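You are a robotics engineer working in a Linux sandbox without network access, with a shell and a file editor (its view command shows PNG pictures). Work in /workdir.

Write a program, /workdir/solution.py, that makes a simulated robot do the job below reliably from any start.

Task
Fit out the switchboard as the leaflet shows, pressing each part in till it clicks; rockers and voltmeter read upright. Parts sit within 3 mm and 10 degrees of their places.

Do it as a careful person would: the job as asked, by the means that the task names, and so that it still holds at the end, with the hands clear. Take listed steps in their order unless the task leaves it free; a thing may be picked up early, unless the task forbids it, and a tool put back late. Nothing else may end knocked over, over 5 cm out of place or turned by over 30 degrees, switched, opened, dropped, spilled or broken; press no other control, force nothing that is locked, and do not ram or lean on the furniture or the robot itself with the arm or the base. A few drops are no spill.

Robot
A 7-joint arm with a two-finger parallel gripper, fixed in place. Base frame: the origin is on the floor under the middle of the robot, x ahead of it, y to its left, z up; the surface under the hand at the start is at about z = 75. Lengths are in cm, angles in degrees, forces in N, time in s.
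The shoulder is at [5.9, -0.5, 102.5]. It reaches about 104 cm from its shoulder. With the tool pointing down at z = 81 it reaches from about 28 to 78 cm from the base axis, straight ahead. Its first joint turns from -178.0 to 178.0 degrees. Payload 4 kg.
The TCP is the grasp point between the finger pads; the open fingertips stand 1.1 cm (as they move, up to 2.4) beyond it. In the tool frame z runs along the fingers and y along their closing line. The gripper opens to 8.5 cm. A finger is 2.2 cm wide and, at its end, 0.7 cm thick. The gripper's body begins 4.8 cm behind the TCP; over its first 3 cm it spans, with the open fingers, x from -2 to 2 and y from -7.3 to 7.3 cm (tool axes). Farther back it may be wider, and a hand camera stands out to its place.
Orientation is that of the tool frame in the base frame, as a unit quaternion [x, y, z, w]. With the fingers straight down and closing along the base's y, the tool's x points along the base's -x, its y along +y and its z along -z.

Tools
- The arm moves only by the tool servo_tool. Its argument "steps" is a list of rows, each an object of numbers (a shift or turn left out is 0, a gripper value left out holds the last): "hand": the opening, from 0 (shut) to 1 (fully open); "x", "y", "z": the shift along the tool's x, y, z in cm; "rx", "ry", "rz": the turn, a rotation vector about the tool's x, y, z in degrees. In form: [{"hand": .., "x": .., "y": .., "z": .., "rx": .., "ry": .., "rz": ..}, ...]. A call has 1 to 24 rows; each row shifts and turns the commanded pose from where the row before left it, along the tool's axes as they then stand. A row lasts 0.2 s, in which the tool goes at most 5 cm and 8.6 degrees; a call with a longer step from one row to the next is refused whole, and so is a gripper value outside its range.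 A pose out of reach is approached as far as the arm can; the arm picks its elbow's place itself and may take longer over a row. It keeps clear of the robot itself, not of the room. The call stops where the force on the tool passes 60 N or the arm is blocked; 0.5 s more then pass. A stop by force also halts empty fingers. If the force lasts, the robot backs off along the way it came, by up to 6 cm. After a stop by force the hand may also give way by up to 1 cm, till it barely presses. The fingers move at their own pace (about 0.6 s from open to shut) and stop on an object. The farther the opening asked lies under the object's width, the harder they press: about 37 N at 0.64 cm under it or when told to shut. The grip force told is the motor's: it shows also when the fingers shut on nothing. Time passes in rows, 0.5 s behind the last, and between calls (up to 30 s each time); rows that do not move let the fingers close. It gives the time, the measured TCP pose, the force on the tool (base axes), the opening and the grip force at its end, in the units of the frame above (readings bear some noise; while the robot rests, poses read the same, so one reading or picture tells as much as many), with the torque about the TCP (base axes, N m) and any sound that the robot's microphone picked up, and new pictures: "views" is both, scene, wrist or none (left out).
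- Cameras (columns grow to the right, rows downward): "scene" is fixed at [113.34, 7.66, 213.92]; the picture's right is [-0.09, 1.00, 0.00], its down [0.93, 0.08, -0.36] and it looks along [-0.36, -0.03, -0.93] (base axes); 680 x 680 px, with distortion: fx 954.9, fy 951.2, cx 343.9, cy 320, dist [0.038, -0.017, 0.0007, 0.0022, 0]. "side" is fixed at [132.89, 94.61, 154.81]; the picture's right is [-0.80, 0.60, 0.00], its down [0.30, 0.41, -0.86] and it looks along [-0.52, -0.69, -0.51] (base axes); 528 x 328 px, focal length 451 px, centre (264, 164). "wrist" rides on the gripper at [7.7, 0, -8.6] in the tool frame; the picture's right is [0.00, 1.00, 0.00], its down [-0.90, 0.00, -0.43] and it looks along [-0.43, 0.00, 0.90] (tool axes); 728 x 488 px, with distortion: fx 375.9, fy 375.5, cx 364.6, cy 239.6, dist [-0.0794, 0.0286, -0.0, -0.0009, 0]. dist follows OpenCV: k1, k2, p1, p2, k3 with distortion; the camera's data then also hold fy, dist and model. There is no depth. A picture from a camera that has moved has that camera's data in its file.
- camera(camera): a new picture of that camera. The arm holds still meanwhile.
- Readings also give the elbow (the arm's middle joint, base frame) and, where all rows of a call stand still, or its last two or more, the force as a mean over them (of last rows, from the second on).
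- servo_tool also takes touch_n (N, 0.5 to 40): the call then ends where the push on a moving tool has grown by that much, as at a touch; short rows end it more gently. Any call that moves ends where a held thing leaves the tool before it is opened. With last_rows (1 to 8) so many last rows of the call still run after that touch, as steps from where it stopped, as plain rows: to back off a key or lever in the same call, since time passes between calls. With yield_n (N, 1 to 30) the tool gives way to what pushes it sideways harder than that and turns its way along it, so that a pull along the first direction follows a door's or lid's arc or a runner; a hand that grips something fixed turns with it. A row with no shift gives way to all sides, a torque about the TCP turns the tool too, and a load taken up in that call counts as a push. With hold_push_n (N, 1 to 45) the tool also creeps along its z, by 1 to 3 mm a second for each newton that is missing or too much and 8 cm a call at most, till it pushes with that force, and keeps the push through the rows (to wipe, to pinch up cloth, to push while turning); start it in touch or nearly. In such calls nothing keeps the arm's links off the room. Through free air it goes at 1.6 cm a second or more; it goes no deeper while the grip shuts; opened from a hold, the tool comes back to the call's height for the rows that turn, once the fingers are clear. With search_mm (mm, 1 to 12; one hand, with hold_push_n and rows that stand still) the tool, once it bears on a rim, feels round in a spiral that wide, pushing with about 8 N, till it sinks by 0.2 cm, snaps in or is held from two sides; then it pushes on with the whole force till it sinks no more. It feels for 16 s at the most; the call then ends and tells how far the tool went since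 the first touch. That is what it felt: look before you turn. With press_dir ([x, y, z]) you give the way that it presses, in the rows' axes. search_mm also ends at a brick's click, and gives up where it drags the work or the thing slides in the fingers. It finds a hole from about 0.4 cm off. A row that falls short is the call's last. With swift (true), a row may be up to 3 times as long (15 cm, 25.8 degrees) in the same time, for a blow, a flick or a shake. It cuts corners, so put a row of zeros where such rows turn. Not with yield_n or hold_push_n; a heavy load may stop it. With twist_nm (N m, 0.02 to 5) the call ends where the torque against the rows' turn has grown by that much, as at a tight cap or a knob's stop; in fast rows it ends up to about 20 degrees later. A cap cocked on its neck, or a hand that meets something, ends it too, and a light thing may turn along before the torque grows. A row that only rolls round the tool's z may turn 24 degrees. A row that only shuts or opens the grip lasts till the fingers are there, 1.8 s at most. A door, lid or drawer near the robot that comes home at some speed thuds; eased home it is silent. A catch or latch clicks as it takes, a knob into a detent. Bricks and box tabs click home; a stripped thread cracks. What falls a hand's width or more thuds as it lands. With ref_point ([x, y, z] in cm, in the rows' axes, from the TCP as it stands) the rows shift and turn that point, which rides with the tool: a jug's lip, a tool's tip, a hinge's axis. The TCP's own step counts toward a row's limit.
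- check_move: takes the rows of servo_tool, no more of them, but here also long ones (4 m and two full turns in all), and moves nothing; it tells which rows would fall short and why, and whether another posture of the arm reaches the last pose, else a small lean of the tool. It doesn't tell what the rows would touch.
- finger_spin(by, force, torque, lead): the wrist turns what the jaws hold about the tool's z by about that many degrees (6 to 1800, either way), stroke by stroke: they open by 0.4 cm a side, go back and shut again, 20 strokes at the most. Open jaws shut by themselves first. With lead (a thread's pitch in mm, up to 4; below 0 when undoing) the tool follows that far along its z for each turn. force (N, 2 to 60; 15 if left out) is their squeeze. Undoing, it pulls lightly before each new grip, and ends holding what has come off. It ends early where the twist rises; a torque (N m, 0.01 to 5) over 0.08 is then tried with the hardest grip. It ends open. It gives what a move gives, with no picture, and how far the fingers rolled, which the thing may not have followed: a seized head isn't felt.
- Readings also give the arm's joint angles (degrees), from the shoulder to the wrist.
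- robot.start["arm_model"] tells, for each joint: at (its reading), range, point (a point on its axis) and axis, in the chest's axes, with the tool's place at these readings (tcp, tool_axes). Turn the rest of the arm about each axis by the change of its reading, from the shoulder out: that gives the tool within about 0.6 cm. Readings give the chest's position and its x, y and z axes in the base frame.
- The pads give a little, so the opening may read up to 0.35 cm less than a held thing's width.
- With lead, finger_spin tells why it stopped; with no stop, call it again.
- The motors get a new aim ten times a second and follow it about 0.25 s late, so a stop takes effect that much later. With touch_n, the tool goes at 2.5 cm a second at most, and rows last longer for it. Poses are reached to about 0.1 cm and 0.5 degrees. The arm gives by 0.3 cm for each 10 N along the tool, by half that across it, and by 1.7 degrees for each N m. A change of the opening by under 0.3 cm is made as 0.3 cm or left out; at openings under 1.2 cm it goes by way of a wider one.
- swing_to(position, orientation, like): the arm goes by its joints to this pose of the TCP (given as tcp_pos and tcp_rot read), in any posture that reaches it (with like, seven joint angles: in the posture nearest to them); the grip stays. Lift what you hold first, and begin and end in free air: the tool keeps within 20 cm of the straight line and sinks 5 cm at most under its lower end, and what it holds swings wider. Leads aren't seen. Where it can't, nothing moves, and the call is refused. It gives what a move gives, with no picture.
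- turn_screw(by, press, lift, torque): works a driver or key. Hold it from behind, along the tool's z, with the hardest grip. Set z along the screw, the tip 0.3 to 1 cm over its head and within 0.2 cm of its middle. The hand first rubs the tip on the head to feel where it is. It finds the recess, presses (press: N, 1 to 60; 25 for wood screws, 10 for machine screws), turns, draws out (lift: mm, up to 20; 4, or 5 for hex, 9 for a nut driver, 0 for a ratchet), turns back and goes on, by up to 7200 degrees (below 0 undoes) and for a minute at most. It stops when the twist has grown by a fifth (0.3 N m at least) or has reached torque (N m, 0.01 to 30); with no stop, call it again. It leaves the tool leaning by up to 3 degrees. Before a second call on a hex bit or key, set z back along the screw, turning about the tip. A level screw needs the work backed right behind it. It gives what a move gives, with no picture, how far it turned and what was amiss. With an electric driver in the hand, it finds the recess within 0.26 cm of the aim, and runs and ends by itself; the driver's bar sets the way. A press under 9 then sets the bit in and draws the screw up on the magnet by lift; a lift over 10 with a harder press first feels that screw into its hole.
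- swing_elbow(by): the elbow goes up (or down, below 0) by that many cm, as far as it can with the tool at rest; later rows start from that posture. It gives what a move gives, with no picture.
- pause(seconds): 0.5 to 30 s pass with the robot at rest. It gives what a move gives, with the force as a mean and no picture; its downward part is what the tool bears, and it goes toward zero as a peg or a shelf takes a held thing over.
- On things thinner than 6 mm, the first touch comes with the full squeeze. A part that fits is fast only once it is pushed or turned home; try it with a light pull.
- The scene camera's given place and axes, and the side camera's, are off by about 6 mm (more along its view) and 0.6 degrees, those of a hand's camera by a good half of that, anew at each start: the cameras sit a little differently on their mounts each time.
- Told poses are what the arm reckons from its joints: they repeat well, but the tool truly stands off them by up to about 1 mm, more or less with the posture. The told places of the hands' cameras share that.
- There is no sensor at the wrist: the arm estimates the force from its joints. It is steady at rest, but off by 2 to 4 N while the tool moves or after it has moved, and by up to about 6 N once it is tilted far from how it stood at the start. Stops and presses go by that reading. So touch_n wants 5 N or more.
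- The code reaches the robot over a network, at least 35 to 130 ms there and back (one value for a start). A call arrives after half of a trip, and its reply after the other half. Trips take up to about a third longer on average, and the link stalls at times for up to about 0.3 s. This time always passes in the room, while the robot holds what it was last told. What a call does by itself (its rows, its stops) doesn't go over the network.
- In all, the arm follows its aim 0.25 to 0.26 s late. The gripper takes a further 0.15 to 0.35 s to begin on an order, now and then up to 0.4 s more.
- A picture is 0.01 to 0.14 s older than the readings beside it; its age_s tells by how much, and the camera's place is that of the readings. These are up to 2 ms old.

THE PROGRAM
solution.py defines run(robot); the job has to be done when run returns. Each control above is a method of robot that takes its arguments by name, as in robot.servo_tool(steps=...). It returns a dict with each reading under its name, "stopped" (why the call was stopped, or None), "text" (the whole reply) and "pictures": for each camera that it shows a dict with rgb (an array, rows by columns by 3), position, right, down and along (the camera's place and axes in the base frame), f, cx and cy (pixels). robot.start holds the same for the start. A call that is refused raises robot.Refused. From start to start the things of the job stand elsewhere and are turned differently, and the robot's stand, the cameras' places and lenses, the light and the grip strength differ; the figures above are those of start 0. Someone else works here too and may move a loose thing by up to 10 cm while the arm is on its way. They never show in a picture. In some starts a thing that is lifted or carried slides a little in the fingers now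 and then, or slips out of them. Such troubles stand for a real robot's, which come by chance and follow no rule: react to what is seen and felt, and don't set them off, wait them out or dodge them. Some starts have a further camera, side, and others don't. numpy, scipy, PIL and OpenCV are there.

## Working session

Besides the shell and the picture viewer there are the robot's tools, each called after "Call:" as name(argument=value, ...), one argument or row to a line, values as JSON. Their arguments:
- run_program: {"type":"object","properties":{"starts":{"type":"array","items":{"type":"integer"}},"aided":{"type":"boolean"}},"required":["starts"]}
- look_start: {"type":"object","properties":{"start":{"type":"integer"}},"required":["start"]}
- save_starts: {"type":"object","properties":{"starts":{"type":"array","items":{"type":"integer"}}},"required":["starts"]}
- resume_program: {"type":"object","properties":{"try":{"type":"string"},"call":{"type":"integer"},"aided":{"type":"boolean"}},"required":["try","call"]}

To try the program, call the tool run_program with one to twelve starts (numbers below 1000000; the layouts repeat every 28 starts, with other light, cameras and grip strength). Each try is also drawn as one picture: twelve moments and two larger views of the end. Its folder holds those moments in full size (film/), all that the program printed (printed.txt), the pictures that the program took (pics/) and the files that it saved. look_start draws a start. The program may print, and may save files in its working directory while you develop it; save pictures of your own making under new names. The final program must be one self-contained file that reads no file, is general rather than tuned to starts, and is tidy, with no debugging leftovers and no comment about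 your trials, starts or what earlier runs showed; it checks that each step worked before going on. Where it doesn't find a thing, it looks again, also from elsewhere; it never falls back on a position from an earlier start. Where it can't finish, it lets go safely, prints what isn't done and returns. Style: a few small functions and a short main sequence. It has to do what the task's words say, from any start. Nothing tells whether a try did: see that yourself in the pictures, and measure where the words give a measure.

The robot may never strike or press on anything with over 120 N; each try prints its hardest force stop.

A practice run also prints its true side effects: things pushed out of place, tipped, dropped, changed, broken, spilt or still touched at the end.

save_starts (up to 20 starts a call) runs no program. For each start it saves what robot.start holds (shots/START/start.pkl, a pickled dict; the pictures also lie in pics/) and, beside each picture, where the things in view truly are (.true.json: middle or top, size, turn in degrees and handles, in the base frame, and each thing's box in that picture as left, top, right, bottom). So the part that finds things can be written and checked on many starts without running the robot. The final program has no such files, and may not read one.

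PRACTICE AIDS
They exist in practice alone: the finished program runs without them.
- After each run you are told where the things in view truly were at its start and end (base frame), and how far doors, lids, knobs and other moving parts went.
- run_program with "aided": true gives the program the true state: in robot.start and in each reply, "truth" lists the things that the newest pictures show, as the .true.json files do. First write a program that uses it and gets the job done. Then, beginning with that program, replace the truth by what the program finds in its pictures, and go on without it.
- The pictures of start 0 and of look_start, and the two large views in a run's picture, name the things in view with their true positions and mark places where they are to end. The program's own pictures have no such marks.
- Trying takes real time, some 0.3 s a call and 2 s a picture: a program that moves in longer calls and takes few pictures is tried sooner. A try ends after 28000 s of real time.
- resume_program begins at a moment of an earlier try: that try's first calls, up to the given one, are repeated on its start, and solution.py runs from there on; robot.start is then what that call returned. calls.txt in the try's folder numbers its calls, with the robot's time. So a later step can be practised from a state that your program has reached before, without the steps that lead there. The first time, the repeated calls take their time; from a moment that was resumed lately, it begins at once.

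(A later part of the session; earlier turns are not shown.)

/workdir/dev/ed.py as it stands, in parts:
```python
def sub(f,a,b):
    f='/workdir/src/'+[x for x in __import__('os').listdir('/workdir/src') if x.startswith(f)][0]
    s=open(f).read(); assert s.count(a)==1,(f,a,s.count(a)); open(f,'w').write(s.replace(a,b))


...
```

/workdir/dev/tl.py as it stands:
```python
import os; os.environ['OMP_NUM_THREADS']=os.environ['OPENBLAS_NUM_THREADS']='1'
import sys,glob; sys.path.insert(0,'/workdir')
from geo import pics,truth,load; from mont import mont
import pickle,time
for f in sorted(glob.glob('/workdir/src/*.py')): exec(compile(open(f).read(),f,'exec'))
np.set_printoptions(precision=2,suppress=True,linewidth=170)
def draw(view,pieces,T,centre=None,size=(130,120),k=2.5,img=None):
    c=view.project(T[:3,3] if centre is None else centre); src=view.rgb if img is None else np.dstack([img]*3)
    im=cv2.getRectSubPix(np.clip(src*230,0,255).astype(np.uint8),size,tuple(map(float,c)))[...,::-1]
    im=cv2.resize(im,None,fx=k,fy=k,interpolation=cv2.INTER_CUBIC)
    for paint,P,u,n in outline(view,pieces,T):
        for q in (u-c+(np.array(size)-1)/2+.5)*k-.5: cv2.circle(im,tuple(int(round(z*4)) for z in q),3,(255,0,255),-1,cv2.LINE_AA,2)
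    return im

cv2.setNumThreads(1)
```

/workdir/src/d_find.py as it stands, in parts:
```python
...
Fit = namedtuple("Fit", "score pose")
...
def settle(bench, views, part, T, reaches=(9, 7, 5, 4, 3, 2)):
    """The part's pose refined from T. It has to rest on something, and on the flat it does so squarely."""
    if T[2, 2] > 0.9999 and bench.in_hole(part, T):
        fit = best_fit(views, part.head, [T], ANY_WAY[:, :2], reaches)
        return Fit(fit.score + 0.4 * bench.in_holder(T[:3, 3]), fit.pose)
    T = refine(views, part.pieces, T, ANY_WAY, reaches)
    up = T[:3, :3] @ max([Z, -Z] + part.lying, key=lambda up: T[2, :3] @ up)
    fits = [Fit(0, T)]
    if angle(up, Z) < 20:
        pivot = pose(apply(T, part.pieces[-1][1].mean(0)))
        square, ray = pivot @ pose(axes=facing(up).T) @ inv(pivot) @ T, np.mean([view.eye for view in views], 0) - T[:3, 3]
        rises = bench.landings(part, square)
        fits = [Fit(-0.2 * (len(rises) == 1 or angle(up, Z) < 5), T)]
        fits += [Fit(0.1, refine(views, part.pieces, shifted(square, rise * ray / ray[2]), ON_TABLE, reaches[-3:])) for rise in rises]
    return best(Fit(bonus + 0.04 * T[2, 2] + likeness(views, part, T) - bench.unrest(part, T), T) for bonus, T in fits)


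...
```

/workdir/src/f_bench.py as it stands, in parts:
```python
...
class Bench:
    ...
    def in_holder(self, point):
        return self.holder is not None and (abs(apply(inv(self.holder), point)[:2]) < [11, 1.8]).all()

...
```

```bash
cd /workdir; cat src/g_plan.py src/h_arm.py
```

```text
# ---------------------------------------------------------------- planning

HOVER = 3.0    # how far from its end a careful approach begins
Holds = namedtuple("Holds", "poses widths merits firm")    # each pose is the tool's in the part's frame
Move = namedtuple("Move", "cost hold width opening goal final")


@lru_cache(maxsize=None)
def holds(kind):
    """All the ways in which the fingers can sit on a part."""
    rows = []
    for grip in one_of(kind).grips:
        middle = grip.zone.mean(0)
        for y, tilt in itertools.product((grip.axis, -grip.axis), np.arange(0, 360, 7.5)):
            z = turn(y, tilt) @ (X if y[2] else -Z)
            R = np.column_stack([np.cross(y, z), y, z])
            across, _, along = ((grip.zone - middle) @ R).T
            for bite, aside in itertools.product((-0.15, 0.05, 0.3, 0.55, 0.8, 1.1), (0, -0.5, 0.5)):
                share = np.mean((abs(across - aside) < 1.1) & (along < bite))
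                if share > 0.33:
                    hold = pose(middle + R @ [aside, 0, bite - fingertip(grip.width)], R)
                    rows.append((hold, grip.width, share - 0.3 * abs(aside) - 0.04 * norm(middle[:2]), grip.firm))
    return Holds(*map(np.array, zip(*rows)))


def tilt_of(tools):
    return np.degrees(np.arccos(np.clip(-tools[..., 2, 2], -1, 1)))


def strain(tools):
    """A penalty for poses that twist the wrist or stretch the arm; infinite if they can't be come down to."""
    stack = tools.reshape(-1, 4, 4)
    above = pose(HOVER * Z) @ stack
    cost = 0.04 * np.maximum(stretch(above) - 68, 0) + abs(joint_angles(stack)[:, [4, 6]]).sum(1) / 1500
    return np.where(within_reach(stack) & within_reach(above), cost, np.inf).reshape(tools.shape[:-2])


def raised(tool, by):
    """The tool lifted, as nearly straight up as the pads can slide."""
    return shifted(tool, by * unit(Z - tool[2, 1] * tool[:3, 1]))


def crowding(room, tool, width, opening):
    """A penalty for gripping or letting go close to other things; infinite if the hand would touch them."""
    shut, apart = hand_points(round(width, 1)), hand_points(round(opening, 1))
    points = [apply(tool, shut), *[apply(raised(tool, by), apart) for by in (0, 1.2, HOVER)],
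              arm_points(joint_angles(tool[None])[0])]
    clear = room.clearance(np.vstack(points), 0.7)
    return 1.2 * (0.7 - clear) if clear > 0.12 else math.inf


def approach(room, tool, width):
    """The penalty for taking a part at this pose, and the opening to come down with."""
    roomy = crowding(room, tool, width, width + 1.5)
    if roomy < 0.3:
        return roomy, width + 1.5
    return min((roomy, width + 1.5), (crowding(room, tool, width, width + 0.8) + 0.3, width + 0.8))


def best_first(poses, merits, penalty, apart=10):
    """Costs and indices, by falling merit less penalty, of poses that are turned some degrees apart.

    The longer the search takes, the sooner it settles for one.
    """
    merits, judged = merits.copy(), []
    for tried in range(3000):
        index = merits.argmax()
        if judged and min(judged)[0] <= tried / 1500 - merits[index]:
            yield min(judged)
            alike = (poses[:, :3, :3] * poses[min(judged)[1], :3, :3]).sum((1, 2)) > 1 + 2 * math.cos(math.radians(apart))
            merits[alike], judged = -np.inf, [(cost, i) for cost, i in judged if not alike[i]]
        elif merits[index] == -np.inf:
            return
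        else:
            cost, merits[index] = penalty(index) - merits[index], -np.inf
            judged += [(cost, index)] * (cost < math.inf)


def pickings(room, part, where):
    """The merit of each hold where the part now is, and a function for its penalty and opening."""
    options = holds(part.kind)
    tools, merits = where @ options.poses, np.full(len(options.poses), -np.inf)
    steep = tilt_of(tools) < 62
    merits[steep] = options.merits[steep] - strain(tools[steep]) - (tilt_of(tools[steep]) / 70) ** 3
    return merits, lru_cache(maxsize=None)(lambda i: approach(room, tools[i], options.widths[i]))


def seating(bench, room, part):
    """A function that gives the best way to take the part from a pose and press it in with the same hold."""
    options, seats = holds(part.kind), np.array([bench.seat(part, spin) for spin in part.spins])
    tilts, costs = tilt_of(options.poses), np.full((len(options.poses), len(seats)), np.inf)
    fit = options.firm & (tilts < (65 if part.kind == "breaker" else 31))
    costs[fit] = strain(seats @ options.poses[fit, None]) + 0.012 * tilts[fit, None]
    if part.kind == "breaker":
        costs[:, 1] += 1.5    # the leaflet shows its button toward the rockers
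    goals = seats[costs.argmin(1)]
    placing = lru_cache(maxsize=None)(lambda i: crowding(room, goals[i] @ options.poses[i], options.widths[i], options.widths[i] + 0.8))

    def move_from(where):
        merits, picking = pickings(room, part, where)
        ranked = best_first(options.poses, merits - costs.min(1), lambda i: placing(i) + (placing(i) < math.inf and picking(i)[0]))
        return next((Move(cost, options.poses[i], options.widths[i], picking(i)[1], goals[i], True) for cost, i in ranked), None)

    return move_from


def resting_places(bench, room, part, start, hold, width, up):
    """Costs and poses, handiest first, in which the part held at `start` can be let go with `up` pointing up."""
    attitude = pose(axes=facing(up).T) @ pose(-part.middle)
    attitude[2, 3] -= apply(attitude, part.corners)[:, 2].min()
    spots = bench.spots
    for other in bench.others(part):
        spots = spots[norm(spots[:, :3] - other.centre, axis=1) > 7.5]
    goals = np.tile([pose(axes=turn(Z, yaw)) @ attitude for yaw in range(0, 360, 15)], (len(spots), 1, 1))
    spots = spots.repeat(24, 0)
    goals[:, :3, 3] += spots[:, :3]
    tools, places = goals @ hold, spots[:, :2]
    merits = (np.minimum(spots[:, 3], 20) / 25 - strain(tools) - abs(joint_angles(tools) - joint_angles(start[None])).max(1) / 300
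              - norm(places - start[:2, 3], axis=1) / 70 - norm(places - bench.case[:2, 3], axis=1) / 140
              - np.maximum(norm(places - SHOULDER[:2], axis=1) - 66, 0) / 20)
    merits[norm(tools[:, :2, 3] - HAND * tools[:, :2, 2] - bench.case[:2, 3], axis=1) > 55] = -np.inf    # the wrist stays over the table

    def penalty(index):
        corners = apply(goals[index], part.corners)
        free = np.ptp(bench.floor(corners, 1)) == 0 and room.clearance(corners + Z) > 0.9
        return crowding(room, tools[index], width, width + 1.2) if free else math.inf

    return ((cost, goals[index]) for cost, index in best_first(goals, merits, penalty, 50))


def move_to_rest(bench, room, part, where, ups, next_move, hold_count, place_count):
    """The best way to set the part down with one of `ups` pointing up, counting in the `next_move` from there."""
    options, (merits, picking), ups = holds(part.kind), pickings(room, part, where), np.array(ups)
    level = abs(options.poses[:, :3, 1] @ ups.T)
    tilts = np.degrees(np.arccos(np.clip(-options.poses[:, :3, 2] @ ups.T, -1, 1)))
    costs = np.where((level < 0.2) & (tilts < 72), level + (tilts / 70) ** 3, np.inf)
    ups, moves = ups[costs.argmin(1)], []

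    def penalty(i):
        lowest = (apply(options.poses[i], hand_points(round(options.widths[i], 1))) @ ups[i]).min()
        clear = lowest - (part.corners @ ups[i]).min()
        return picking(i)[0] + max(0, 0.8 - clear) if clear > 0.25 else math.inf

    for tried, (cost, i) in enumerate(best_first(options.poses, merits - costs.min(1), penalty), 1):
        hold, width = options.poses[i], options.widths[i]
        for effort, goal in itertools.islice(resting_places(bench, room, part, where @ hold, hold, width, ups[i]), place_count):
            if then := next_move(goal):
                moves.append(Move(cost + effort + then.cost, hold, width, picking(i)[1], goal, False))
        if tried >= hold_count * (1 if moves else 2):
            break
    return min(moves, key=lambda move: move.cost, default=None)


def plan(bench, part):
    """The next move: into the seat; else upright onto a free spot; else onto one on its side."""
    room = bench.room(part)
    seat_it = seating(bench, room, part)

    def stand_it(where, hold_count=2):
        return move_to_rest(bench, room, part, where, [Z], seat_it, hold_count, 1)

    return ((part.readable and seat_it(part.where)) or stand_it(part.where, 4)
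            or (part.lying and move_to_rest(bench, room, part, part.where, part.lying, stand_it, 2, 5)))


def viewpoint(room, target, distance, yaw=0):
    """A free pose of the tool with its camera over the target, looking down as nearly as the arm allows."""
    for tilt, swing in itertools.product((25, 33, 41, 49, 57, 12, 0), (0, 30, -30, 60, -60)):
        camera = pose(target, pointing_down(azimuth(target) + yaw + swing, tilt)) @ pose(axes=HAND_CAMERA[:3, :3])
        tool = camera @ pose([-0.13 * distance, 0, -distance]) @ inv(HAND_CAMERA)
        q = joints(tool)
        if q is not None and stretch(tool) < LONGEST - 1 and room.clearance(body_points(q, 8.5)) > 1.5:
            return tool
    return None


def body_points(q, gap, load=()):
    return np.vstack([apply(tool_pose(q), np.vstack([hand_points(round(gap, 1)), *load])), arm_points(q)])


def lifted(tool, height):
    """The tool at no less than this height, drawn in as far as the arm's reach needs."""
    tool = shifted(tool, max(height - tool[2, 3], 0) * Z)
    while stretch(tool) > LONGEST - 0.01:
        tool = shifted(tool, -0.3 * turn(Z, azimuth(tool[:3, 3])) @ X)
    return tool


def route(room, start, end, gap, load):
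    """Poses that lead from start to end: up, across by the joints no higher than needed, and down."""
    def at_height(tool, height):
        return lifted(shifted(tool, (height - tool[2, 3]) * Z), height)

    def free(tool):
        q = joints(tool, slack=8)
        return q is not None and room.clearance(body_points(q, gap, load)) > 1

    ends = joint_angles(np.array([start, end]))
    tools = [tool_pose(q) for q in np.linspace(*ends, 2 + int(np.ptp(ends, axis=0).max() / 3))]
    heights = np.array([next((height for height in np.arange(lowest, 128) if free(at_height(tool, height))), np.inf)
                        for tool, lowest in zip(tools, np.linspace(start[2, 3], end[2, 3], len(tools)))])
    if np.isinf(heights).any():
        return None
    steps = abs(np.subtract.outer(*[np.arange(len(tools))] * 2))
    slope = max(1.5, 2 * abs(end[2, 3] - start[2, 3]) / len(tools))
    raises = (heights - slope * np.maximum(steps - 1, 0)).max(1)
    return [at_height(tool, height) for tool, height in zip(tools, raises)] + [end]


# ---------------------------------------------------------------- moving and looking

class Setback(Exception):
    """A step did not work out."""


def stops_along(start, path, step):
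    """Poses along a path, evenly spaced and no farther apart than one row may go."""
    poses, lengths = [start, *path], [0]
    for a, b in zip(poses, poses[1:]):
        way = inv(a) @ b
        lengths.append(lengths[-1] + max(norm(way[:3, 3]) / step, norm(rotation_vector(way[:3, :3])) / 7.5, 1e-6))
    for length in np.linspace(0, lengths[-1], 1 + math.ceil(lengths[-1]))[1:]:
        k = min(np.searchsorted(lengths, length), len(path))
        way, share = inv(poses[k - 1]) @ poses[k], (length - lengths[k - 1]) / (lengths[k] - lengths[k - 1])
        yield poses[k - 1] @ pose(share * way[:3, 3], turn(rotation_vector(way[:3, :3]), share))


def row(a, b):
    way = inv(a) @ b
    return dict(zip(("x", "y", "z", "rx", "ry", "rz"), map(float, [*way[:3, 3], *rotation_vector(way[:3, :3])])))


class Arm:
    """The robot, its latest readings and how its two cameras truly sit."""

    def __init__(self, robot):
        self.robot, self.reply = robot, robot.start
        self.mounts = {"wrist": np.eye(4), "scene": np.eye(4)}
        self.hold, self.load = None, []    # the tool's pose on the held part, and that part's corners in the tool frame
        self.clicked = False

    @property
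    def tool(self):
        return pose(self.reply["tcp_pos"], Rotation.from_quat(self.reply["tcp_rot"]).as_matrix())

    @property
    def gap(self):
        return float(np.clip(self.reply["finger_gap"], 0, 8.5))

    def servo(self, steps, **options):
        self.reply = self.robot.servo_tool(steps=steps, **options)
        for sound in re.findall(r"\b(snap|pop)\b", self.reply["text"]):
            self.clicked = sound == "snap"

    def grip(self, gap):
        self.servo([{"hand": float(np.clip(gap / 8.5, 0, 1))}])

    def follow(self, path, step=4.2, rest=0, **options):
        """Go through the poses with the elbow up, and rest for some rows; False if the arm was stopped."""
        stops = [self.tool, *stops_along(self.tool, path, step)]
        rows = [row(a, b) for a, b in zip(stops, stops[1:])]
        for first in range(0, len(rows), 12):
            self.servo(rows[first:first + 12] + [{}] * rest * (first + 12 >= len(rows)), **options)
            if self.reply["stopped"]:
                return False
            if not options and self.reply["elbow"][2] < limbs(joint_angles(self.tool[None])[0])[1][2, 3] - 2:
                self.reply = self.robot.swing_elbow(by=30)
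        return True

    def unwind(self, q):
        """From whatever posture it starts in, bring the arm to these joint angles."""
        self.follow([lifted(self.tool, 113)])
        start, roll = joint_angles(self.tool[None])[0], self.reply["joint angles"][6]
        start[6] = roll + wrap(start[6] - roll)
        self.follow([tool_pose(between) for between in np.linspace(start, q, 40)])
        with suppress(self.robot.Refused):
            self.reply = self.robot.swing_to(position=self.reply["tcp_pos"], orientation=self.reply["tcp_rot"], like=q.tolist())

    def go(self, bench, end, held=None):
        """Travel to a pose, well above the parts and round the leaflet."""
        path = route(bench.room(held, floor=PANEL + 0.5), self.tool, end, self.gap, self.load)
        if path is None:
            raise Setback("no free way")
        if not self.follow(path, rest=2):
            raise Setback(f"stopped on the way: {self.reply['stopped']}")

    def feel_to(self, above, end):
        """Line up above a pose and go gently to it, or till something bears; returns how far short the tool is."""
        path = [above, end]
        for _ in range(4):
            before = self.tool
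            arrived = self.follow(path, step=0.5, touch_n=7)
            short, path = norm(self.tool[:3, 3] - end[:3, 3]), [end]
            if arrived or short < 0.3 or norm(self.tool[:3, 3] - before[:3, 3]) < 0.3:
                break
        return short

    def press(self, force, **search):
        """Bear straight down with a force; a search circles by some millimetres while it is on a rim."""
        self.servo([{}] * 5, hold_push_n=force, press_dir=(self.tool[:3, :3].T @ -Z).tolist(), **search)

    def view(self, camera="wrist"):
        view = View(self.robot.camera(camera=camera)["pictures"][camera], self.mounts[camera])
        hide_robot(view, camera, self.tool, self.gap, np.array(self.reply["elbow"]))
        return view


def hide_robot(view, camera, tool, gap, elbow):
    """Mark the parts of a picture that the robot itself fills."""
    if camera == "wrist":
        view.free[round(0.9 * len(view.free)):] = 0
        for half, line in finger_links(gap):
            view.cover(view.free, apply(tool, [(x, y, z) for x in (-half, half) for y, z in line]), 0, 4)
        return
    cube, wrist = slab(11, 11, -5.5, 5.5), tool[:3, 3] - HAND * tool[:3, 2]
    view.cover(view.free, apply(tool, hand_points(8.5)), 0, 12)
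    for a, b in ((SHOULDER, elbow), (elbow, wrist)):
        view.cover(view.free, np.vstack([a + cube, b + cube]), 0, 12)
```

```bash
cd /workdir; cat src/i_job.py; cat dev/tail.py; cat dev/t3.py dev/t7.py
```

```text
# ---------------------------------------------------------------- the job

def across(point):
    """The level direction at right angles to the arm's reach toward a point."""
    return turn(Z, azimuth(point)) @ Y


def look(arm, bench, targets, distance, yaws=(0, 0, 0, 0), held=None):
    """Hand-camera pictures from above each of the targets that the arm can get over."""
    views = []
    if held is None and arm.gap < 8:
        arm.grip(8.5)
    for target, yaw in zip(targets, yaws):
        tool = viewpoint(bench.room(held), target, distance, yaw)
        if tool is not None:
            arm.go(bench, tool, held)
            views.append(arm.view())
            for corners in arm.load:
                views[-1].cover(views[-1].free, apply(arm.tool, corners), 0, 10)
    return views


def look_over(arm, bench, centre, distance, held=None, yaw=0):
    """Two pictures of a spot from either side of it, the nearer side first."""
    sides = [centre + side * (3 + 0.13 * distance) * turn(Z, yaw) @ across(centre) for side in (-1, 1)]
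    return look(arm, bench, sorted(sides, key=lambda p: norm(p - arm.tool[:3, 3])), distance, (yaw, yaw), held)


def parking(bearing):
    """Joint angles that put the hand high up and near the base, out of the scene camera's way."""
    return np.array([bearing, 0, 0, 72, 0, 105, 0], float)


def survey_bench(arm, bench):
    """Find the case and the leaflet in the scene picture, from a parked arm."""
    bearing = azimuth(arm.tool[:3, 3])
    for aside in (0, 35, -35):
        arm.unwind(parking(bearing + aside))
        scene = arm.view("scene")
        case = find_case(scene)
        leaflet = find_leaflet(scene, case.pose) if case.score > 0.45 else Fit(0, None)
        if leaflet.score > 0.45:
            bench.case, bench.leaflet = case.pose, leaflet.pose
            return scene
    raise Setback("the case or the leaflet was not found")


def measure_bench(arm, bench, scene):
    """Measure the case and the hand camera's offset from four sides, and square the scene camera with them."""
    centre = bench.case[:3, 3] - 3 * turn(Z, azimuth(bench.case[:3, 3])) @ X
    views = look(arm, bench, [centre + side * across(centre) for side in (0, -7, 7, 0)], 25, (50, 0, 0, -50))
    rough = best_fit(views, CASE, [shifted(bench.case, offset) for offset in face((-1.5, -1.5, 0), (1.5, 1.5, 0))[::6]],
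                     ON_TABLE, (24, 16, 10, 6, 3))
    case, arm.mounts["wrist"] = calibrate(views, rough.pose)
    if support(views, CASE, case) < 0.5:
        raise Setback("the case could not be measured")
    correction = case @ inv(bench.case)
    bench.case, bench.leaflet, scene.camera = case, correction @ bench.leaflet, correction @ scene.camera
    arm.mounts["scene"] = inv(scene.told) @ scene.camera
    bench.boards = list(find_boards(scene, case))
    bench.holder, bench.spots = find_holder(scene, bench.boards), find_spots(scene, bench)


def sweep(arm, bench, centre, wanted=None):
    """Take stock of what lies within 20 cm of a spot."""
    centre = np.array([*centre[:2], BOARD_TOP + 1.5])
    views = look_over(arm, bench, centre, 32)
    seen = update_parts(bench, views, centre, 44, wanted)
    return seen if wanted is None or wanted in seen else update_parts(bench, views, centre, 44, wanted, on_case=True)


def look_closely(arm, bench, part):
    """Pictures that fix the part's pose, taken over where it is thought to be; None if it is not there."""
    for _ in range(3):
        centre = part.centre
        if part.kind == "cover":
            views = look(arm, bench, apply(part.where, [(-9, 0, 0), (0, -4, 3), (0, 4, 3), (9, 0, 0)]), 23)
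        else:
            views = look_over(arm, bench, centre, 19.5, yaw=(0, 50, -50)[part.setbacks % 3])
        if part not in update_parts(bench, views, centre, 22, part, on_case=centre[2] > PANEL - 0.5):
            return None
        if norm(part.centre - centre) < 3:
            read_way_up(views, part)
            return views
    return None


def leads(arm, bench, part):
    """Spots at which to search for a part: where it was, what the scene camera suggests, then all over the table."""
    last, spots = bench.case[:3, 3], bench.spots[:, :3]
    if part.where is not None:
        last, part.where = part.centre, None
        yield last
    arm.go(bench, tool_pose(parking(azimuth(bench.case[:3, 3]))))
    scene = arm.view("scene")
    fits = [fit for on_case, size in ((False, 120), (True, 32))
            for fit in sightings(bench, [scene], part, bench.case[:3, 3], size, on_case)]
    for spot in [fit.pose[:3, 3] for fit in sorted(fits, key=lambda fit: -fit.score)[:3]]:
        if norm(spots - spot, axis=1).min() < 17 and all(norm(other.centre - spot) > 2.5 for other in bench.others(part)):
            yield spot
    while len(spots):
        spot = spots[norm(spots - last, axis=1).argmin()]
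        spots = spots[norm(spots - spot, axis=1) > 22]
        yield spot


def locate(arm, bench, part):
    """Fresh close pictures of the part, wherever it has got to."""
    views = part.where is not None and look_closely(arm, bench, part)
    for spot in () if views else leads(arm, bench, part):
        views = part in sweep(arm, bench, spot, part) and look_closely(arm, bench, part)
        if views:
            break
        part.where = None
    if not views:
        raise Setback("it was not found")
    return views


def pick(arm, bench, part, move, views):
    """Take the part as planned, after a last look from just above it, and lift it."""
    arm.grip(move.opening)
    arm.go(bench, raised(part.where @ move.hold, HOVER), held=part)
    last = arm.view()
    note("hover", bench=bench, part=part, views=views + [last], move=move)
    if support([last], part.head if bench.in_hole(part, part.where) else part.pieces, part.where, 8) < 0.2:
        raise Setback("it has moved")
    part.where = settle(bench, views + [last], part, part.where, (4, 3, 2)).pose
    note("refit", bench=bench, part=part, views=views + [last], move=move)
    tool = part.where @ move.hold
    if arm.feel_to(raised(tool, HOVER - 0.5), tool) > 0.4:
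        raise Setback("the fingers met something")
    arm.grip(0)
    if abs(arm.gap - move.width) > 0.6:
        raise Setback(f"the grip is {arm.gap:.1f} cm wide")
    arm.hold, arm.load = move.hold, [apply(inv(move.hold), part.corners)]
    arm.follow([shifted(arm.tool, HOVER * Z)], step=1.5)
    check_grip(arm, bench, part, move)


def check_grip(arm, bench, part, move):
    """If the part has slipped out, it is next looked for under the hand."""
    if arm.reply["stopped"]:
        arm.grip(0)
    if arm.gap < max(move.width - 0.8, 0.25):
        held = arm.tool @ inv(arm.hold)
        arm.load, part.where = [], shifted(held, bench.landings(part, held)[-1] * Z)
        raise Setback("it slipped out")


def carry(arm, bench, part, move, goal):
    """Bring the part over a goal, and return a picture from there."""
    try:
        arm.go(bench, shifted(goal @ arm.hold, HOVER * Z), held=part)
    finally:
        check_grip(arm, bench, part, move)
    view = arm.view()
    note("carried", bench=bench, part=part, views=[view], move=move, hold=arm.hold)
    view.cover(view.free, apply(arm.tool, arm.load[0]), 0, 10)
    return view


def withdraw(arm, part, where):
    arm.load, part.where = [], where
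    arm.follow([raised(arm.tool, HOVER)], step=1.5)


def set_down(arm, bench, part, move, goal):
    carry(arm, bench, part, move, goal)
    tool = goal @ arm.hold
    short = arm.feel_to(shifted(tool, (HOVER - 0.5) * Z), shifted(tool, -0.1 * Z))
    check_grip(arm, bench, part, move)
    if short > 1.2:
        bench.spots = bench.spots[norm(bench.spots[:, :3] - goal[:3, 3], axis=1) > 10]
        raise Setback("something lies where it was to be set down")
    arm.grip(move.width + 1.2)
    withdraw(arm, part, goal)


def follow_case(arm, bench, part, view):
    """Whether the case is still where it was; if not, it is found again from higher up."""
    shape = bench.case_shape()
    if support([view], shape, bench.case, 8) > 0.3:
        return True
    views = look_over(arm, bench, bench.case[:3, 3], 34, part)
    fit = best_fit(views, shape, [find_case(view, shape).pose for view in views], ON_TABLE)
    if fit.score < 0.35:
        raise Setback("the case was not found again")
    bench.move_case(fit.pose)
    return False


def press_in(arm, bench, part, move):
    """Feel the part into its seat and push till it clicks and stays."""
    seat = inv(bench.case) @ move.goal
    if not follow_case(arm, bench, part, carry(arm, bench, part, move, move.goal)):
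        carry(arm, bench, part, move, bench.case @ seat)
    home, arm.clicked = bench.case @ seat @ arm.hold, False
    for force, search in ((26, 3), (33, 5), (40, 7)):
        arm.feel_to(shifted(home, (HOVER - 0.5) * Z), shifted(home, 0.3 * Z))
        arm.press(9)
        if arm.tool[2, 3] > home[2, 3] + 0.55 and not arm.clicked:
            arm.press(10, search_mm=search)
        if arm.tool[2, 3] < home[2, 3] + 1.2:
            arm.press(force)
        arm.press(4)
        if arm.clicked:
            arm.grip(move.width + 0.8)
        if arm.clicked:
            part.seated = True
            return withdraw(arm, part, bench.case @ seat)
        arm.grip(0)
        check_grip(arm, bench, part, move)
        arm.follow([shifted(arm.tool, (home[2, 3] + HOVER - arm.tool[2, 3]) * Z)], step=0.5, rest=2)
    raise Setback("it did not click")


def recover(arm, bench, part, move):
    """After a setback, end with empty fingers in free air; what is held goes on a free spot, or back where it was."""
    if arm.load:
        arm.follow([lifted(arm.tool, PANEL + 7)], step=1.5)
        ups = sorted([Z] + part.lying, key=lambda up: up @ arm.hold[:3, 2])[:2]
        places = (goal for up in ups * 2 for _, goal in itertools.islice(
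            resting_places(bench, bench.room(part), part, arm.tool, arm.hold, move.width, up), 1))
        for goal in itertools.chain(places, [part.where]):
            with suppress(Setback):
                return set_down(arm, bench, part, move, goal)
            if not arm.load:
                break
    arm.grip(max(arm.gap + 1, move.opening if move else 0))
    arm.load = []
    arm.follow([lifted(arm.tool, PANEL + 7)], step=1.5)


def install(arm, bench, part):
    while part.setbacks < 8:
        move = None
        try:
            views = locate(arm, bench, part)
            move = plan(bench, part)
            if not move:
                raise Setback("there is no way to take it")
            pick(arm, bench, part, move, views)
            if move.final:
                press_in(arm, bench, part, move)
                return True
            set_down(arm, bench, part, move, move.goal)
        except Setback as setback:
            print(f"{part.name}: {setback}")
            part.setbacks += 1
            recover(arm, bench, part, move)
    return False


def run(robot):
    arm, bench = Arm(robot), Bench(leaflet_parts())
    try:
        measure_bench(arm, bench, survey_bench(arm, bench))
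        for board, _ in bench.boards:
            sweep(arm, bench, board[:3, 3])
        for part in bench.parts:
            if not install(arm, bench, part):
                break
        arm.follow([lifted(arm.tool, PANEL + 16)])
    except Setback as setback:
        print(setback)
    left = [part.name for part in bench.parts if not part.seated]
    print("Not fitted: " + ", ".join(left) if left else "All parts are fitted.")


# ================================================================ development only
import copy, pickle, time, traceback, re
np.set_printoptions(precision=2, suppress=True, linewidth=170)
LOG, PICS, TRACE, STATE = [], [], [], {"t": 0, "truth": []}
TN = {'voltmeter': 'round voltmeter', 'outlet': 'black power outlet', 'cap': 'red outlet cap', 'cover': 'clear breaker cover'}


def say(*a):
    TRACE.append(f"{STATE['t']:6.1f} " + " ".join(map(str, a)))


class Spy:
    def __init__(self, robot):
        self.robot, self.start, self.Refused, self.n = robot, robot.start, robot.Refused, 0

    def __getattr__(self, name):
        def call(**k):
            try:
                r = getattr(self.robot, name)(**k)
            except self.Refused as e:
                say("REFUSED", name, e)
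                raise
            self.n += 1
            STATE["t"] = r.get("clock", STATE["t"])
            STATE["last"] = r
            heard = re.findall(r"heard: [^\n]*|the tool went[^\n]*", r["text"])
            opts = {a: b for a, b in k.items() if a not in ("steps", "press_dir", "position", "like", "orientation")}
            if name != "camera":
                say(f"   #{self.n} {name} n={len(k.get('steps', []))} {opts or ''} p={np.array(r['tcp_pos'])} F={np.array(r['contact_force']).round(1)} gap={r['finger_gap']} el={r['elbow'][2]:.0f} j3={r['joint angles'][2]:.0f} j7={r['joint angles'][6]:.0f}",
                    *heard, (r["stopped"] or "")[:110])
            return r
        return call


_view = Arm.view


def dev_view(self, camera="wrist"):
    v = _view(self, camera)
    r = STATE["last"]
    p = dict(r["pictures"][camera])
    p["rgb"] = cv2.imencode(".png", np.asarray(p["rgb"]))[1]
    p.update(tool=self.tool, gap=self.gap, truth=r.get("truth", []), mount=self.mounts[camera], kind=camera, elbow=self.reply["elbow"],
             t=STATE["t"], call=self.robot.n)
    v.index, v.truth, v.tool = len(PICS), p["truth"], self.tool
    PICS.append(p)
    return v


Arm.view = dev_view


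def off(part, T, views):
    ts = [t for v in views[::-1] for t in v.truth if t["name"] == TN.get(part.name, part.name)]
    if T is None or not ts:
        return "?"
    c = apply(T, part.middle)
    t = min(ts, key=lambda t: norm(c - t["centre"]))
    return f"{c - t['centre']} tilt {angle(T[:3, 2], Z):.0f}/{t['tilt']} yaw {heading(T[:3, 0]):.0f}/{t['yaw']:.0f}"


def snapshot(bench):
    return dict(case=bench.case, leaflet=bench.leaflet, holder=bench.holder, boards=bench.boards, spots=bench.spots,
                parts=[(p.where, p.readable, p.seated) for p in bench.parts])


def note(tag, bench, part, views, **k):
    if "move" in k:
        k["move"] = tuple(k["move"])
    LOG.append(dict(tag=tag, bench=snapshot(bench), part=bench.parts.index(part) if part else None, views=[v.index for v in views], t=STATE["t"], **k))
    if tag == "hover":
        say("hover", len(LOG) - 1, f"sup {support(views[-1:], part.head if bench.in_holder(part.centre) else part.pieces, part.where, 8):.2f}", off(part, part.where, views))
    if tag == "refit":
        say("refit", len(LOG) - 1, off(part, part.where, views))
    if tag == "carried":
        T = views[0].tool @ inv(k["hold"])
        say("carried", len(LOG) - 1, f"sup {support(views, part.pieces, T, 8):.2f} case {support(views, bench.case_shape(), bench.case, 8):.2f}", off(part, T, views))


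_update, _plan, _run, _recover = update_parts, plan, run, recover


def update_parts(bench, views, centre, size, wanted=None, on_case=False):
    note("update", bench, wanted, views, centre=centre, size=size, on_case=on_case)
    t0 = time.process_time()
    seen = _update(bench, views, centre, size, wanted, on_case)
    say("update", len(LOG) - 1, wanted and wanted.name, f"size {size} cpu {time.process_time() - t0:.1f}", "seen" if wanted in seen else "NOT SEEN" if wanted else [p.name for p in seen],
        off(wanted, wanted.where, views) if wanted else "")
    return seen


def plan(bench, part):
    note("plan", bench, part, [])
    t0 = time.process_time()
    m = _plan(bench, part)
    if m:
        a, b = part.where @ m.hold, m.goal @ m.hold
        say("PLAN", len(LOG) - 1, part.name, f"{'seat' if m.final else 'mat'} {'XYZ'[abs(m.hold[:3, 1]).argmax()]} w{m.width:.1f}+{m.opening - m.width:.1f} tilt {tilt_of(a):.0f}>{tilt_of(b):.0f}",
            f"readable {part.readable} tip {apply(m.hold, [0, 0, fingertip(m.width)])} pick {a[:3, 3]} place {b[:3, 3]} cpu {time.process_time() - t0:.1f}")
    return m


def recover(arm, bench, part, *a):
    say("SETBACK", part.name, traceback.format_exc().strip().splitlines()[-1])
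    return _recover(arm, bench, part, *a)


def run(robot):
    try:
        _run(Spy(robot))
    except Exception:
        print(traceback.format_exc()[-900:])
    finally:
        print("t", STATE["t"], "pics", len(PICS))
        open("trace.txt", "w").write("\n".join(TRACE) + "\n")
        pickle.dump((LOG, PICS), open("log.pkl", "wb"))
exec(open('/workdir/dev/tl.py').read())
def hv(p,mount):
    v=View(p,mount); hide_robot(v,'wrist',p['tool'],p['gap'],None); return v
exec('def setup'+open('dev/fitdims.py').read().split('def setup')[1].split('if __name__')[0])
TN={'voltmeter':'round voltmeter','outlet':'black power outlet','cap':'red outlet cap','cover':'clear breaker cover'}
def mkbench(s):
    P,V,C,m,c=setup(s); sv=View(load(f'shots/{s}/pics/000_scene')); d=pickle.load(open(f'shots/{s}/start.pkl','rb')); a=Arm(type('R',(),{'start':d})); hide_robot(sv,'scene',a.tool,8.5,np.array(d['elbow'])); _,Cs=find_case(sv); sv.camera=C@inv(Cs)@sv.told
    b=Bench(leaflet_parts(),C,find_leaflet(sv,C)[1],None,list(find_boards(sv,C))); b.holder=find_holder(sv,b.boards); b.spots=find_spots(sv,C)
    return P,m,sv,b
def err(part,TR):
    ts=[t for t in TR if t['name']==TN.get(part.name,part.name)]
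    if part.where is None: return 'none'
    if not ts: return 'no truth'
    t=min(ts,key=lambda t:norm(part.centre-t['centre'])); return f"{norm(part.centre-t['centre']):.2f}/{angle(part.where[:3,2],Z)-t['tilt']:.0f}"
if __name__=='__main__':
  for s in (5,6,11,13,24,27):
    P,m,sv,b=mkbench(s); t0=time.time()
    for tag in ('survey','survey2'):
        ps=[p for p in P if p['tag']==tag]; vs=[hv(p,m) for p in ps]
        c=min((T[:3,3] for T,_ in b.boards),key=lambda c:norm(c-vs[0].eye))
        update_parts(b,vs,c,40)
    TR=ps[0]['truth']+truth(s)
    print(s,'survey',[err(p,TR) for p in b.parts],round(time.time()-t0))
    out=[]
    for part in b.parts[:8]+[b.parts[8],b.parts[-1]]:
        n=TN.get(part.name,part.name); tag={'breaker':'breakers','cover':'cover'}.get(part.kind,n)
        ps=[p for p in P if p['tag']==tag]
        if tag=='cover': ps=[p for p in P if p['tag']=='survey2']+ps
        vs=[hv(p,m) for p in ps]; TR=ps[0]['truth']+truth(s); c=np.array([t for t in TR if t['name']==n][0]['centre'])
        near=[p for p in b.parts if p.where is None or norm(p.centre-c)<22 and (p.kind!='cover' or part is p)]
        seen=update_parts(b,vs,c,20,part); read_way_up(vs,part) if part in seen else None
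        out.append(err(part,TR)+('' if part in seen else '!')+'r'*part.readable)
        bad=[(p.name,err(p,TR)) for p in seen if float(err(p,TR).split('/')[0].replace('no truth','0'))>.45]
        if bad: print('   at',n,bad)
    print('  close',out,round(time.time()-t0))
    pickle.dump([(p.where,p.readable) for p in b.parts],open(f'/tmp/where{s}.pkl','wb'))
exec(open('/workdir/dev/t3.py').read().split("if __name__=='__main__':\n  for s")[0])
def describe(m,part):
    a,b=part.where@m.hold,m.goal@m.hold
    ax='XYZ'[abs(m.hold[:3,1]).argmax()]
    return f"{'seat' if m.final else 'mat'}[{ax} w{m.width:.1f}+{m.opening-m.width:.1f} tilt {tilt_of(a):.0f}>{tilt_of(b):.0f} j7 {joints(a)[6]:.0f}>{joints(b)[6]:.0f} tip z{apply(m.hold,[0,0,fingertip(m.width)])[2]:.1f}]"
def simulate(b):
    for part in b.parts:
        out=[]; t0=time.process_time()
        for k in range(4):
            v=viewpoint(b.room(),part.centre,19.5)
            m=plan(b,part)
            if not m: out.append('NONE'); break
            out.append(describe(m,part)); rm=b.room(part,PANEL+.5)
            a=raised(part.where@m.hold,HOVER); e=shifted(m.goal@m.hold,HOVER*Z)
            if v is None: out.append('noview')
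            elif route(rm,v,a,m.opening,[]) is None: out.append('noroute1')
            if route(rm,shifted(part.where@m.hold,HOVER*Z),e,m.width,[apply(inv(m.hold),part.corners)]) is None: out.append('noroute2')
            part.where=m.goal; part.readable=True
            if m.final: break
        part.where=b.seat(part); part.seated=True
        print('  ',part.name,*out,f'{time.process_time()-t0:.1f}s',flush=True)
if __name__=='__main__':
  for s in map(int,sys.argv[1:]):
    P,m,sv,b=mkbench(s); print(s,b.case[:2,3],heading(b.case[:3,0]),len(b.spots))
    for p,(w,r) in zip(b.parts,pickle.load(open(f'/tmp/where{s}.pkl','rb'))): p.where,p.readable=w,r
    simulate(b)
```

```bash
cd /workdir; sed -i 's/b.spots=find_spots(sv,C)/b.spots=find_spots(sv,b)/' dev/t3.py; ls /tmp/where*; cat dev/ed.py; (timeout 500 python3 dev/t7.py 5 6 11 > /tmp/o1.txt 2>&1 &) ; timeout 500 python3 dev/t7.py 13 24 27 > /tmp/o2.txt 2>&1; sleep 5; cat /tmp/o1.txt /tmp/o2.txt | cut -c1-230
```

```text
/tmp/where11.pkl
/tmp/where13.pkl
/tmp/where24.pkl
/tmp/where27.pkl
/tmp/where5.pkl
/tmp/where6.pkl
def sub(f,a,b):
    f='/workdir/src/'+[x for x in __import__('os').listdir('/workdir/src') if x.startswith(f)][0]
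    s=open(f).read(); assert s.count(a)==1,(f,a,s.count(a)); open(f,'w').write(s.replace(a,b))


def cut(f,a,b,new):
    f='/workdir/src/'+[x for x in __import__('os').listdir('/workdir/src') if x.startswith(f)][0]
    s=open(f).read(); i=s.index(a); j=s.index(b,i) if b else len(s); open(f,'w').write(s[:i]+new+s[j:])
5 [ 49.57 -51.91] -32.73854834529725 205
Traceback (most recent call last):
  File "/workdir/dev/t7.py", line 26, in <module>
    simulate(b)
    ~~~~~~~~^^^
  File "/workdir/dev/t7.py", line 11, in simulate
    m=plan(b,part)
  File "/workdir/src/g_plan.py", line 164, in plan
    return ((part.readable and seat_it(part.where)) or stand_it(part.where, 4)
                                                       ~~~~~~~~^^^^^^^^^^^^^^^
  File "/workdir/src/g_plan.py", line 162, in stand_it
    return move_to_rest(bench, room, part, where, [Z], seat_it, hold_count, 1)
  File "/workdir/src/g_plan.py", line 146, in move_to_rest
    for tried, (cost, i) in enumerate(best_first(options.poses, merits - costs.min(1), penalty), 1):
                            ~~~~~~~~~^^^^^^^^^^^^^^^^^^^^^^^^^^^^^^^^^^^^^^^^^^^^^^^^^^^^^^^^^^^^^^
  File "/workdir/src/g_plan.py", line 78, in best_first
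    judged += [(cost, index)] * (cost < math.inf)
              ~~~~~~~~~~~~~~~~^~~~~~~~~~~~~~~~~~~
TypeError: can't multiply sequence by non-int of type 'numpy.bool'
13 [ 44.92 -48.54] 45.01215891056161 199
Traceback (most recent call last):
  File "/workdir/dev/t7.py", line 26, in <module>
    simulate(b)
    ~~~~~~~~^^^
  File "/workdir/dev/t7.py", line 11, in simulate
    m=plan(b,part)
  File "/workdir/src/g_plan.py", line 164, in plan
    return ((part.readable and seat_it(part.where)) or stand_it(part.where, 4)
                               ~~~~~~~^^^^^^^^^^^^
  File "/workdir/src/g_plan.py", line 104, in move_from
    return next((Move(cost, options.poses[i], options.widths[i], picking(i)[1], goals[i], True) for cost, i in ranked), None)
  File "/workdir/src/g_plan.py", line 104, in <genexpr>
    return next((Move(cost, options.poses[i], options.widths[i], picking(i)[1], goals[i], True) for cost, i in ranked), None)
                                                                                                               ^^^^^^
  File "/workdir/src/g_plan.py", line 78, in best_first
    judged += [(cost, index)] * (cost < math.inf)
              ~~~~~~~~~~~~~~~~^~~~~~~~~~~~~~~~~~~
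TypeError: can't multiply sequence by non-int of type 'numpy.bool'
```

```bash
cd /workdir; python3 - <<'E'
exec(open('dev/ed.py').read())
sub('g_',"""            judged += [(cost, index)] * (cost < math.inf)
""","""            if cost < math.inf:
                judged.append((cost, index))
""")
sub('d_',"""        return Fit(fit.score + 0.4 * bench.in_holder(T[:3, 3]), fit.pose)""","""        return Fit(fit.score + 0.4 * bench.in_holder(T[:3, 3]) + 0.27 * (part.kind == "cover"), fit.pose)""")
E
(timeout 500 python3 dev/t7.py 5 6 11 > /tmp/o1.txt 2>&1 &) ; timeout 500 python3 dev/t7.py 13 24 27 > /tmp/o2.txt 2>&1; sleep 15; cat /tmp/o1.txt /tmp/o2.txt | cut -c1-230
```

```text
5 [ 49.57 -51.91] -32.73854834529725 205
   voltmeter mat[X w3.7+1.5 tilt 39>38 j7 -56>-132 tip z0.2] seat[X w3.7+1.5 tilt 0>0 j7 44>-77 tip z0.3] 4.4s
   outlet seat[X w3.7+1.5 tilt 15>15 j7 -3>-6 tip z0.8] 1.7s
   cap seat[X w3.3+1.5 tilt 15>15 j7 -9>-6 tip z0.7] 1.7s
   green rocker mat[Y w4.3+1.5 tilt 31>38 j7 -12>128 tip z0.3] seat[X w2.4+1.5 tilt 0>0 j7 -12>109 tip z0.7] 1.3s
   white rocker mat[Y w4.3+1.5 tilt 37>45 j7 -101>-68 tip z-0.1] seat[X w2.4+1.5 tilt 0>0 j7 -21>108 tip z0.5] 1.1s
   blue rocker mat[Y w4.3+1.5 tilt 30>52 j7 -83>-125 tip z0.4] seat[X w2.4+1.5 tilt 0>0 j7 3>-73 tip z0.5] 0.9s
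   red rocker mat[Z w3.2+1.5 tilt 16>8 j7 -84>-25 tip z-0.2] mat[Y w4.3+1.5 tilt 37>45 j7 -67>-119 tip z0.4] seat[X w2.4+1.5 tilt 8>8 j7 13>-79 tip z0.5] 4.7s
   yellow rocker mat[Y w4.3+1.5 tilt 15>16 j7 143>75 tip z0.5] mat[Y w4.3+1.5 tilt 37>45 j7 -62>-122 tip z0.4] seat[Y w4.3+1.5 tilt 15>15 j7 115>19 tip z0.5] 3.5s
   orange breaker seat[Y w2.0+1.5 tilt 0>0 j7 73>25 tip z0.8] 0.3s
   orange breaker seat[Y w2.0+1.5 tilt 0>0 j7 66>24 tip z0.8] 0.2s
   red breaker seat[Y w2.0+1.5 tilt 8>8 j7 86>25 tip z0.9] 0.2s
   red breaker seat[Y w2.0+1.5 tilt 8>8 j7 69>23 tip z0.9] 0.2s
   blue breaker seat[Y w2.0+1.5 tilt 15>15 j7 87>24 tip z1.1] 0.3s
   cover seat[Y w3.8+1.5 tilt 0>0 j7 73>22 tip z0.8] 0.3s
6 [61.84  8.37] 87.13497327124671 219
   voltmeter mat[X w3.7+1.5 tilt 16>60 j7 71>135 tip z0.4] seat[Y w3.7+1.5 tilt 0>0 j7 -10>113 tip z0.3] 5.0s
   outlet mat[X w3.7+0.8 tilt 15>1 j7 -52>-71 tip z0.1] seat[X w3.7+1.5 tilt 46>30 j7 -123>-2 tip z1.0] 13.3s
   cap seat[Y w3.3+1.5 tilt 0>0 j7 7>-3 tip z0.2] 1.2s
   green rocker seat[Y w4.3+1.5 tilt 60>0 j7 152>87 tip z0.4] 0.5s
   white rocker mat[Y w4.3+1.5 tilt 22>60 j7 -35>-133 tip z0.4] seat[X w2.4+1.5 tilt 0>0 j7 -7>-7 tip z0.5] 0.5s
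   blue rocker mat[Y w4.3+1.5 tilt 29>52 j7 8>136 tip z0.3] seat[Y w4.3+1.5 tilt 0>0 j7 -86>79 tip z0.4] 1.5s
   red rocker mat[Y w4.3+1.5 tilt 16>30 j7 9>44 tip z1.0] mat[Y w4.3+1.5 tilt 37>45 j7 -53>-134 tip z0.4] seat[X w2.4+1.5 tilt 0>0 j7 -11>-16 tip z0.5] 5.7s
   yellow rocker mat[Y w4.3+1.5 tilt 37>45 j7 22>140 tip z-0.1] seat[X w2.4+1.5 tilt 0>0 j7 -156>-20 tip z0.5] 1.3s
   orange breaker seat[Y w2.0+1.5 tilt 0>0 j7 52>88 tip z0.8] 0.3s
   orange breaker seat[X w0.7+1.5 tilt 0>0 j7 -31>-6 tip z0.8] 0.2s
   red breaker seat[X w0.7+1.5 tilt 0>0 j7 -27>-10 tip z0.8] 0.2s
   red breaker seat[X w0.7+1.5 tilt 0>0 j7 -40>-14 tip z0.8] 0.2s
   blue breaker seat[Y w2.0+1.5 tilt 0>0 j7 56>72 tip z0.8] 0.2s
   cover seat[Y w3.8+1.5 tilt 8>0 j7 35>80 tip z0.8] 0.1s
11 [62.49 -6.53] 89.31860133639387 258
   voltmeter seat[X w3.7+1.5 tilt 0>0 j7 13>-153 tip z0.3] 1.5s
   outlet seat[X w3.7+1.5 tilt 0>0 j7 -44>1 tip z0.3] 1.7s
   cap seat[X w3.3+1.5 tilt 32>23 j7 -113>1 tip z0.3] 4.5s
   green rocker mat[Y w4.3+1.5 tilt 24>68 j7 13>128 tip z0.5] seat[X w2.4+1.5 tilt 8>8 j7 164>13 tip z0.7] 1.2s
   white rocker mat[Y w4.3+1.5 tilt 30>52 j7 91>123 tip z-0.1] seat[X w2.4+1.5 tilt 8>8 j7 164>9 tip z0.5] 1.7s
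13 [ 44.92 -48.54] 45.01215891056161 199
   voltmeter seat[X w3.7+1.5 tilt 3>0 j7 -7>12 tip z0.3] 1.8s
   outlet seat[X w3.7+1.5 tilt 0>0 j7 -2>2 tip z0.3] 2.5s
   cap seat[X w3.3+1.5 tilt 8>8 j7 -7>2 tip z0.5] 2.3s
   green rocker mat[Y w4.3+1.5 tilt 22>60 j7 64>131 tip z-0.0] seat[X w2.4+1.5 tilt 0>0 j7 161>14 tip z0.7] 1.0s
   white rocker mat[Y w4.3+1.5 tilt 34>45 j7 -96>-65 tip z-0.1] seat[X w2.4+1.5 tilt 8>8 j7 163>9 tip z0.5] 1.4s
   blue rocker seat[Y w4.3+1.5 tilt 38>8 j7 -50>-92 tip z0.6] 0.7s
   red rocker mat[Y w4.3+1.5 tilt 22>60 j7 38>123 tip z0.3] seat[X w2.4+1.5 tilt 8>8 j7 163>2 tip z0.5] 0.7s
   yellow rocker seat[Y w4.3+1.5 tilt 38>8 j7 86>80 tip z0.6] 0.6s
   orange breaker seat[Y w2.0+1.5 tilt 0>0 j7 75>103 tip z0.8] 0.3s
   orange breaker seat[X w0.7+1.5 tilt 0>0 j7 -23>9 tip z0.8] 0.2s
   red breaker seat[X w0.7+1.5 tilt 0>0 j7 -26>6 tip z0.8] 0.1s
   red breaker seat[X w0.7+1.5 tilt 0>0 j7 -11>2 tip z0.8] 0.1s
   blue breaker seat[Y w2.0+1.5 tilt 0>0 j7 71>88 tip z0.8] 0.2s
   cover seat[Y w3.8+1.5 tilt 0>0 j7 34>-84 tip z0.8] 0.3s
24 [57.57 -2.04] 10.952111609779388 267
   voltmeter seat[X w3.7+1.5 tilt 0>0 j7 87>-69 tip z0.3] 1.4s
   outlet mat[X w3.7+1.5 tilt 19>60 j7 83>135 tip z0.3] seat[Y w3.7+1.5 tilt 0>0 j7 -32>5 tip z0.3] 5.7s
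   cap mat[Y w3.3+1.5 tilt 6>60 j7 21>135 tip z0.8] seat[X w3.3+1.5 tilt 0>0 j7 -47>5 tip z0.2] 4.5s
   green rocker mat[Y w4.3+1.5 tilt 0>0 j7 -12>-60 tip z0.4] mat[Y w4.3+1.5 tilt 37>45 j7 -119>-54 tip z0.4] seat[X w2.4+1.5 tilt 0>0 j7 -0>105 tip z0.7] 4.2s
   white rocker mat[Y w4.3+1.5 tilt 22>60 j7 -53>-131 tip z0.4] seat[X w2.4+1.5 tilt 0>0 j7 10>-76 tip z0.5] 0.8s
   blue rocker mat[Y w4.3+1.5 tilt 30>52 j7 -11>-128 tip z0.5] seat[X w2.4+1.5 tilt 0>0 j7 -0>-77 tip z0.5] 0.9s
   red rocker mat[Y w4.3+1.5 tilt 44>38 j7 -42>-126 tip z-0.1] seat[X w2.4+1.5 tilt 0>0 j7 8>-78 tip z0.5] 1.1s
   yellow rocker mat[Y w4.3+1.5 tilt 37>45 j7 52>127 tip z-0.1] seat[X w2.4+1.5 tilt 0>0 j7 -0>101 tip z0.5] 1.1s
   orange breaker seat[Y w2.0+1.5 tilt 0>0 j7 59>24 tip z0.8] 0.2s
   orange breaker seat[Y w2.0+1.5 tilt 0>0 j7 67>22 tip z0.8] 0.2s
   red breaker seat[Y w2.0+1.5 tilt 0>0 j7 56>20 tip z0.8] 0.2s
   red breaker seat[Y w2.0+1.5 tilt 0>0 j7 71>18 tip z0.8] 0.3s
   blue breaker seat[Y w2.0+1.5 tilt 0>0 j7 63>17 tip z0.8] 0.2s
   cover seat[Y w3.8+1.5 tilt 0>0 j7 36>20 tip z0.8] 0.1s
27 [60.08 -8.2 ] 90.52190145638781 247
   voltmeter seat[X w3.7+1.5 tilt 0>0 j7 -13>61 tip z0.3] 1.0s
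   outlet seat[Y w3.7+1.5 tilt 7>8 j7 8>6 tip z0.6] 1.1s
   cap seat[X w3.3+1.5 tilt 0>0 j7 -45>4 tip z0.2] 1.7s
   green rocker seat[X w2.4+1.5 tilt 0>0 j7 33>18 tip z0.7] 0.1s
   white rocker mat[Y w4.3+1.5 tilt 1>0 j7 -24>-84 tip z0.4] mat[Y w4.3+1.5 tilt 37>45 j7 118>61 tip z0.4] seat[X w2.4+1.5 tilt 0>0 j7 6>14 tip z0.5] 3.7s
   blue rocker mat[Y w4.3+1.5 tilt 6>23 j7 32>71 tip z0.5] mat[Y w4.3+1.5 tilt 37>45 j7 -59>-123 tip z0.4] seat[X w2.4+1.5 tilt 0>0 j7 3>9 tip z0.5] 5.2s
   red rocker mat[Y w4.3+1.5 tilt 22>60 j7 75>130 tip z0.3] seat[Y w4.3+1.5 tilt 0>0 j7 90>-85 tip z0.4] 1.4s
   yellow rocker mat[Y w4.3+1.5 tilt 37>45 j7 -55>-123 tip z-0.1] seat[X w2.4+1.5 tilt 0>0 j7 3>-0 tip z0.5] 1.0s
   orange breaker seat[Y w2.0+1.5 tilt 0>0 j7 64>106 tip z0.8] 0.3s
   orange breaker seat[X w0.7+1.5 tilt 0>0 j7 -18>12 tip z0.8] 0.2s
   red breaker seat[X w0.7+1.5 tilt 0>0 j7 -13>8 tip z0.8] 0.2s
   red breaker seat[X w0.7+1.5 tilt 0>0 j7 -30>4 tip z0.8] 0.2s
   blue breaker seat[Y w2.0+1.5 tilt 0>0 j7 68>90 tip z0.8] 0.2s
   cover mat[Y w3.8+1.5 tilt 16>8 j7 9>74 tip z1.3] seat[Y w3.8+1.5 tilt 0>0 j7 71>-82 tip z0.8] 1.4s
```

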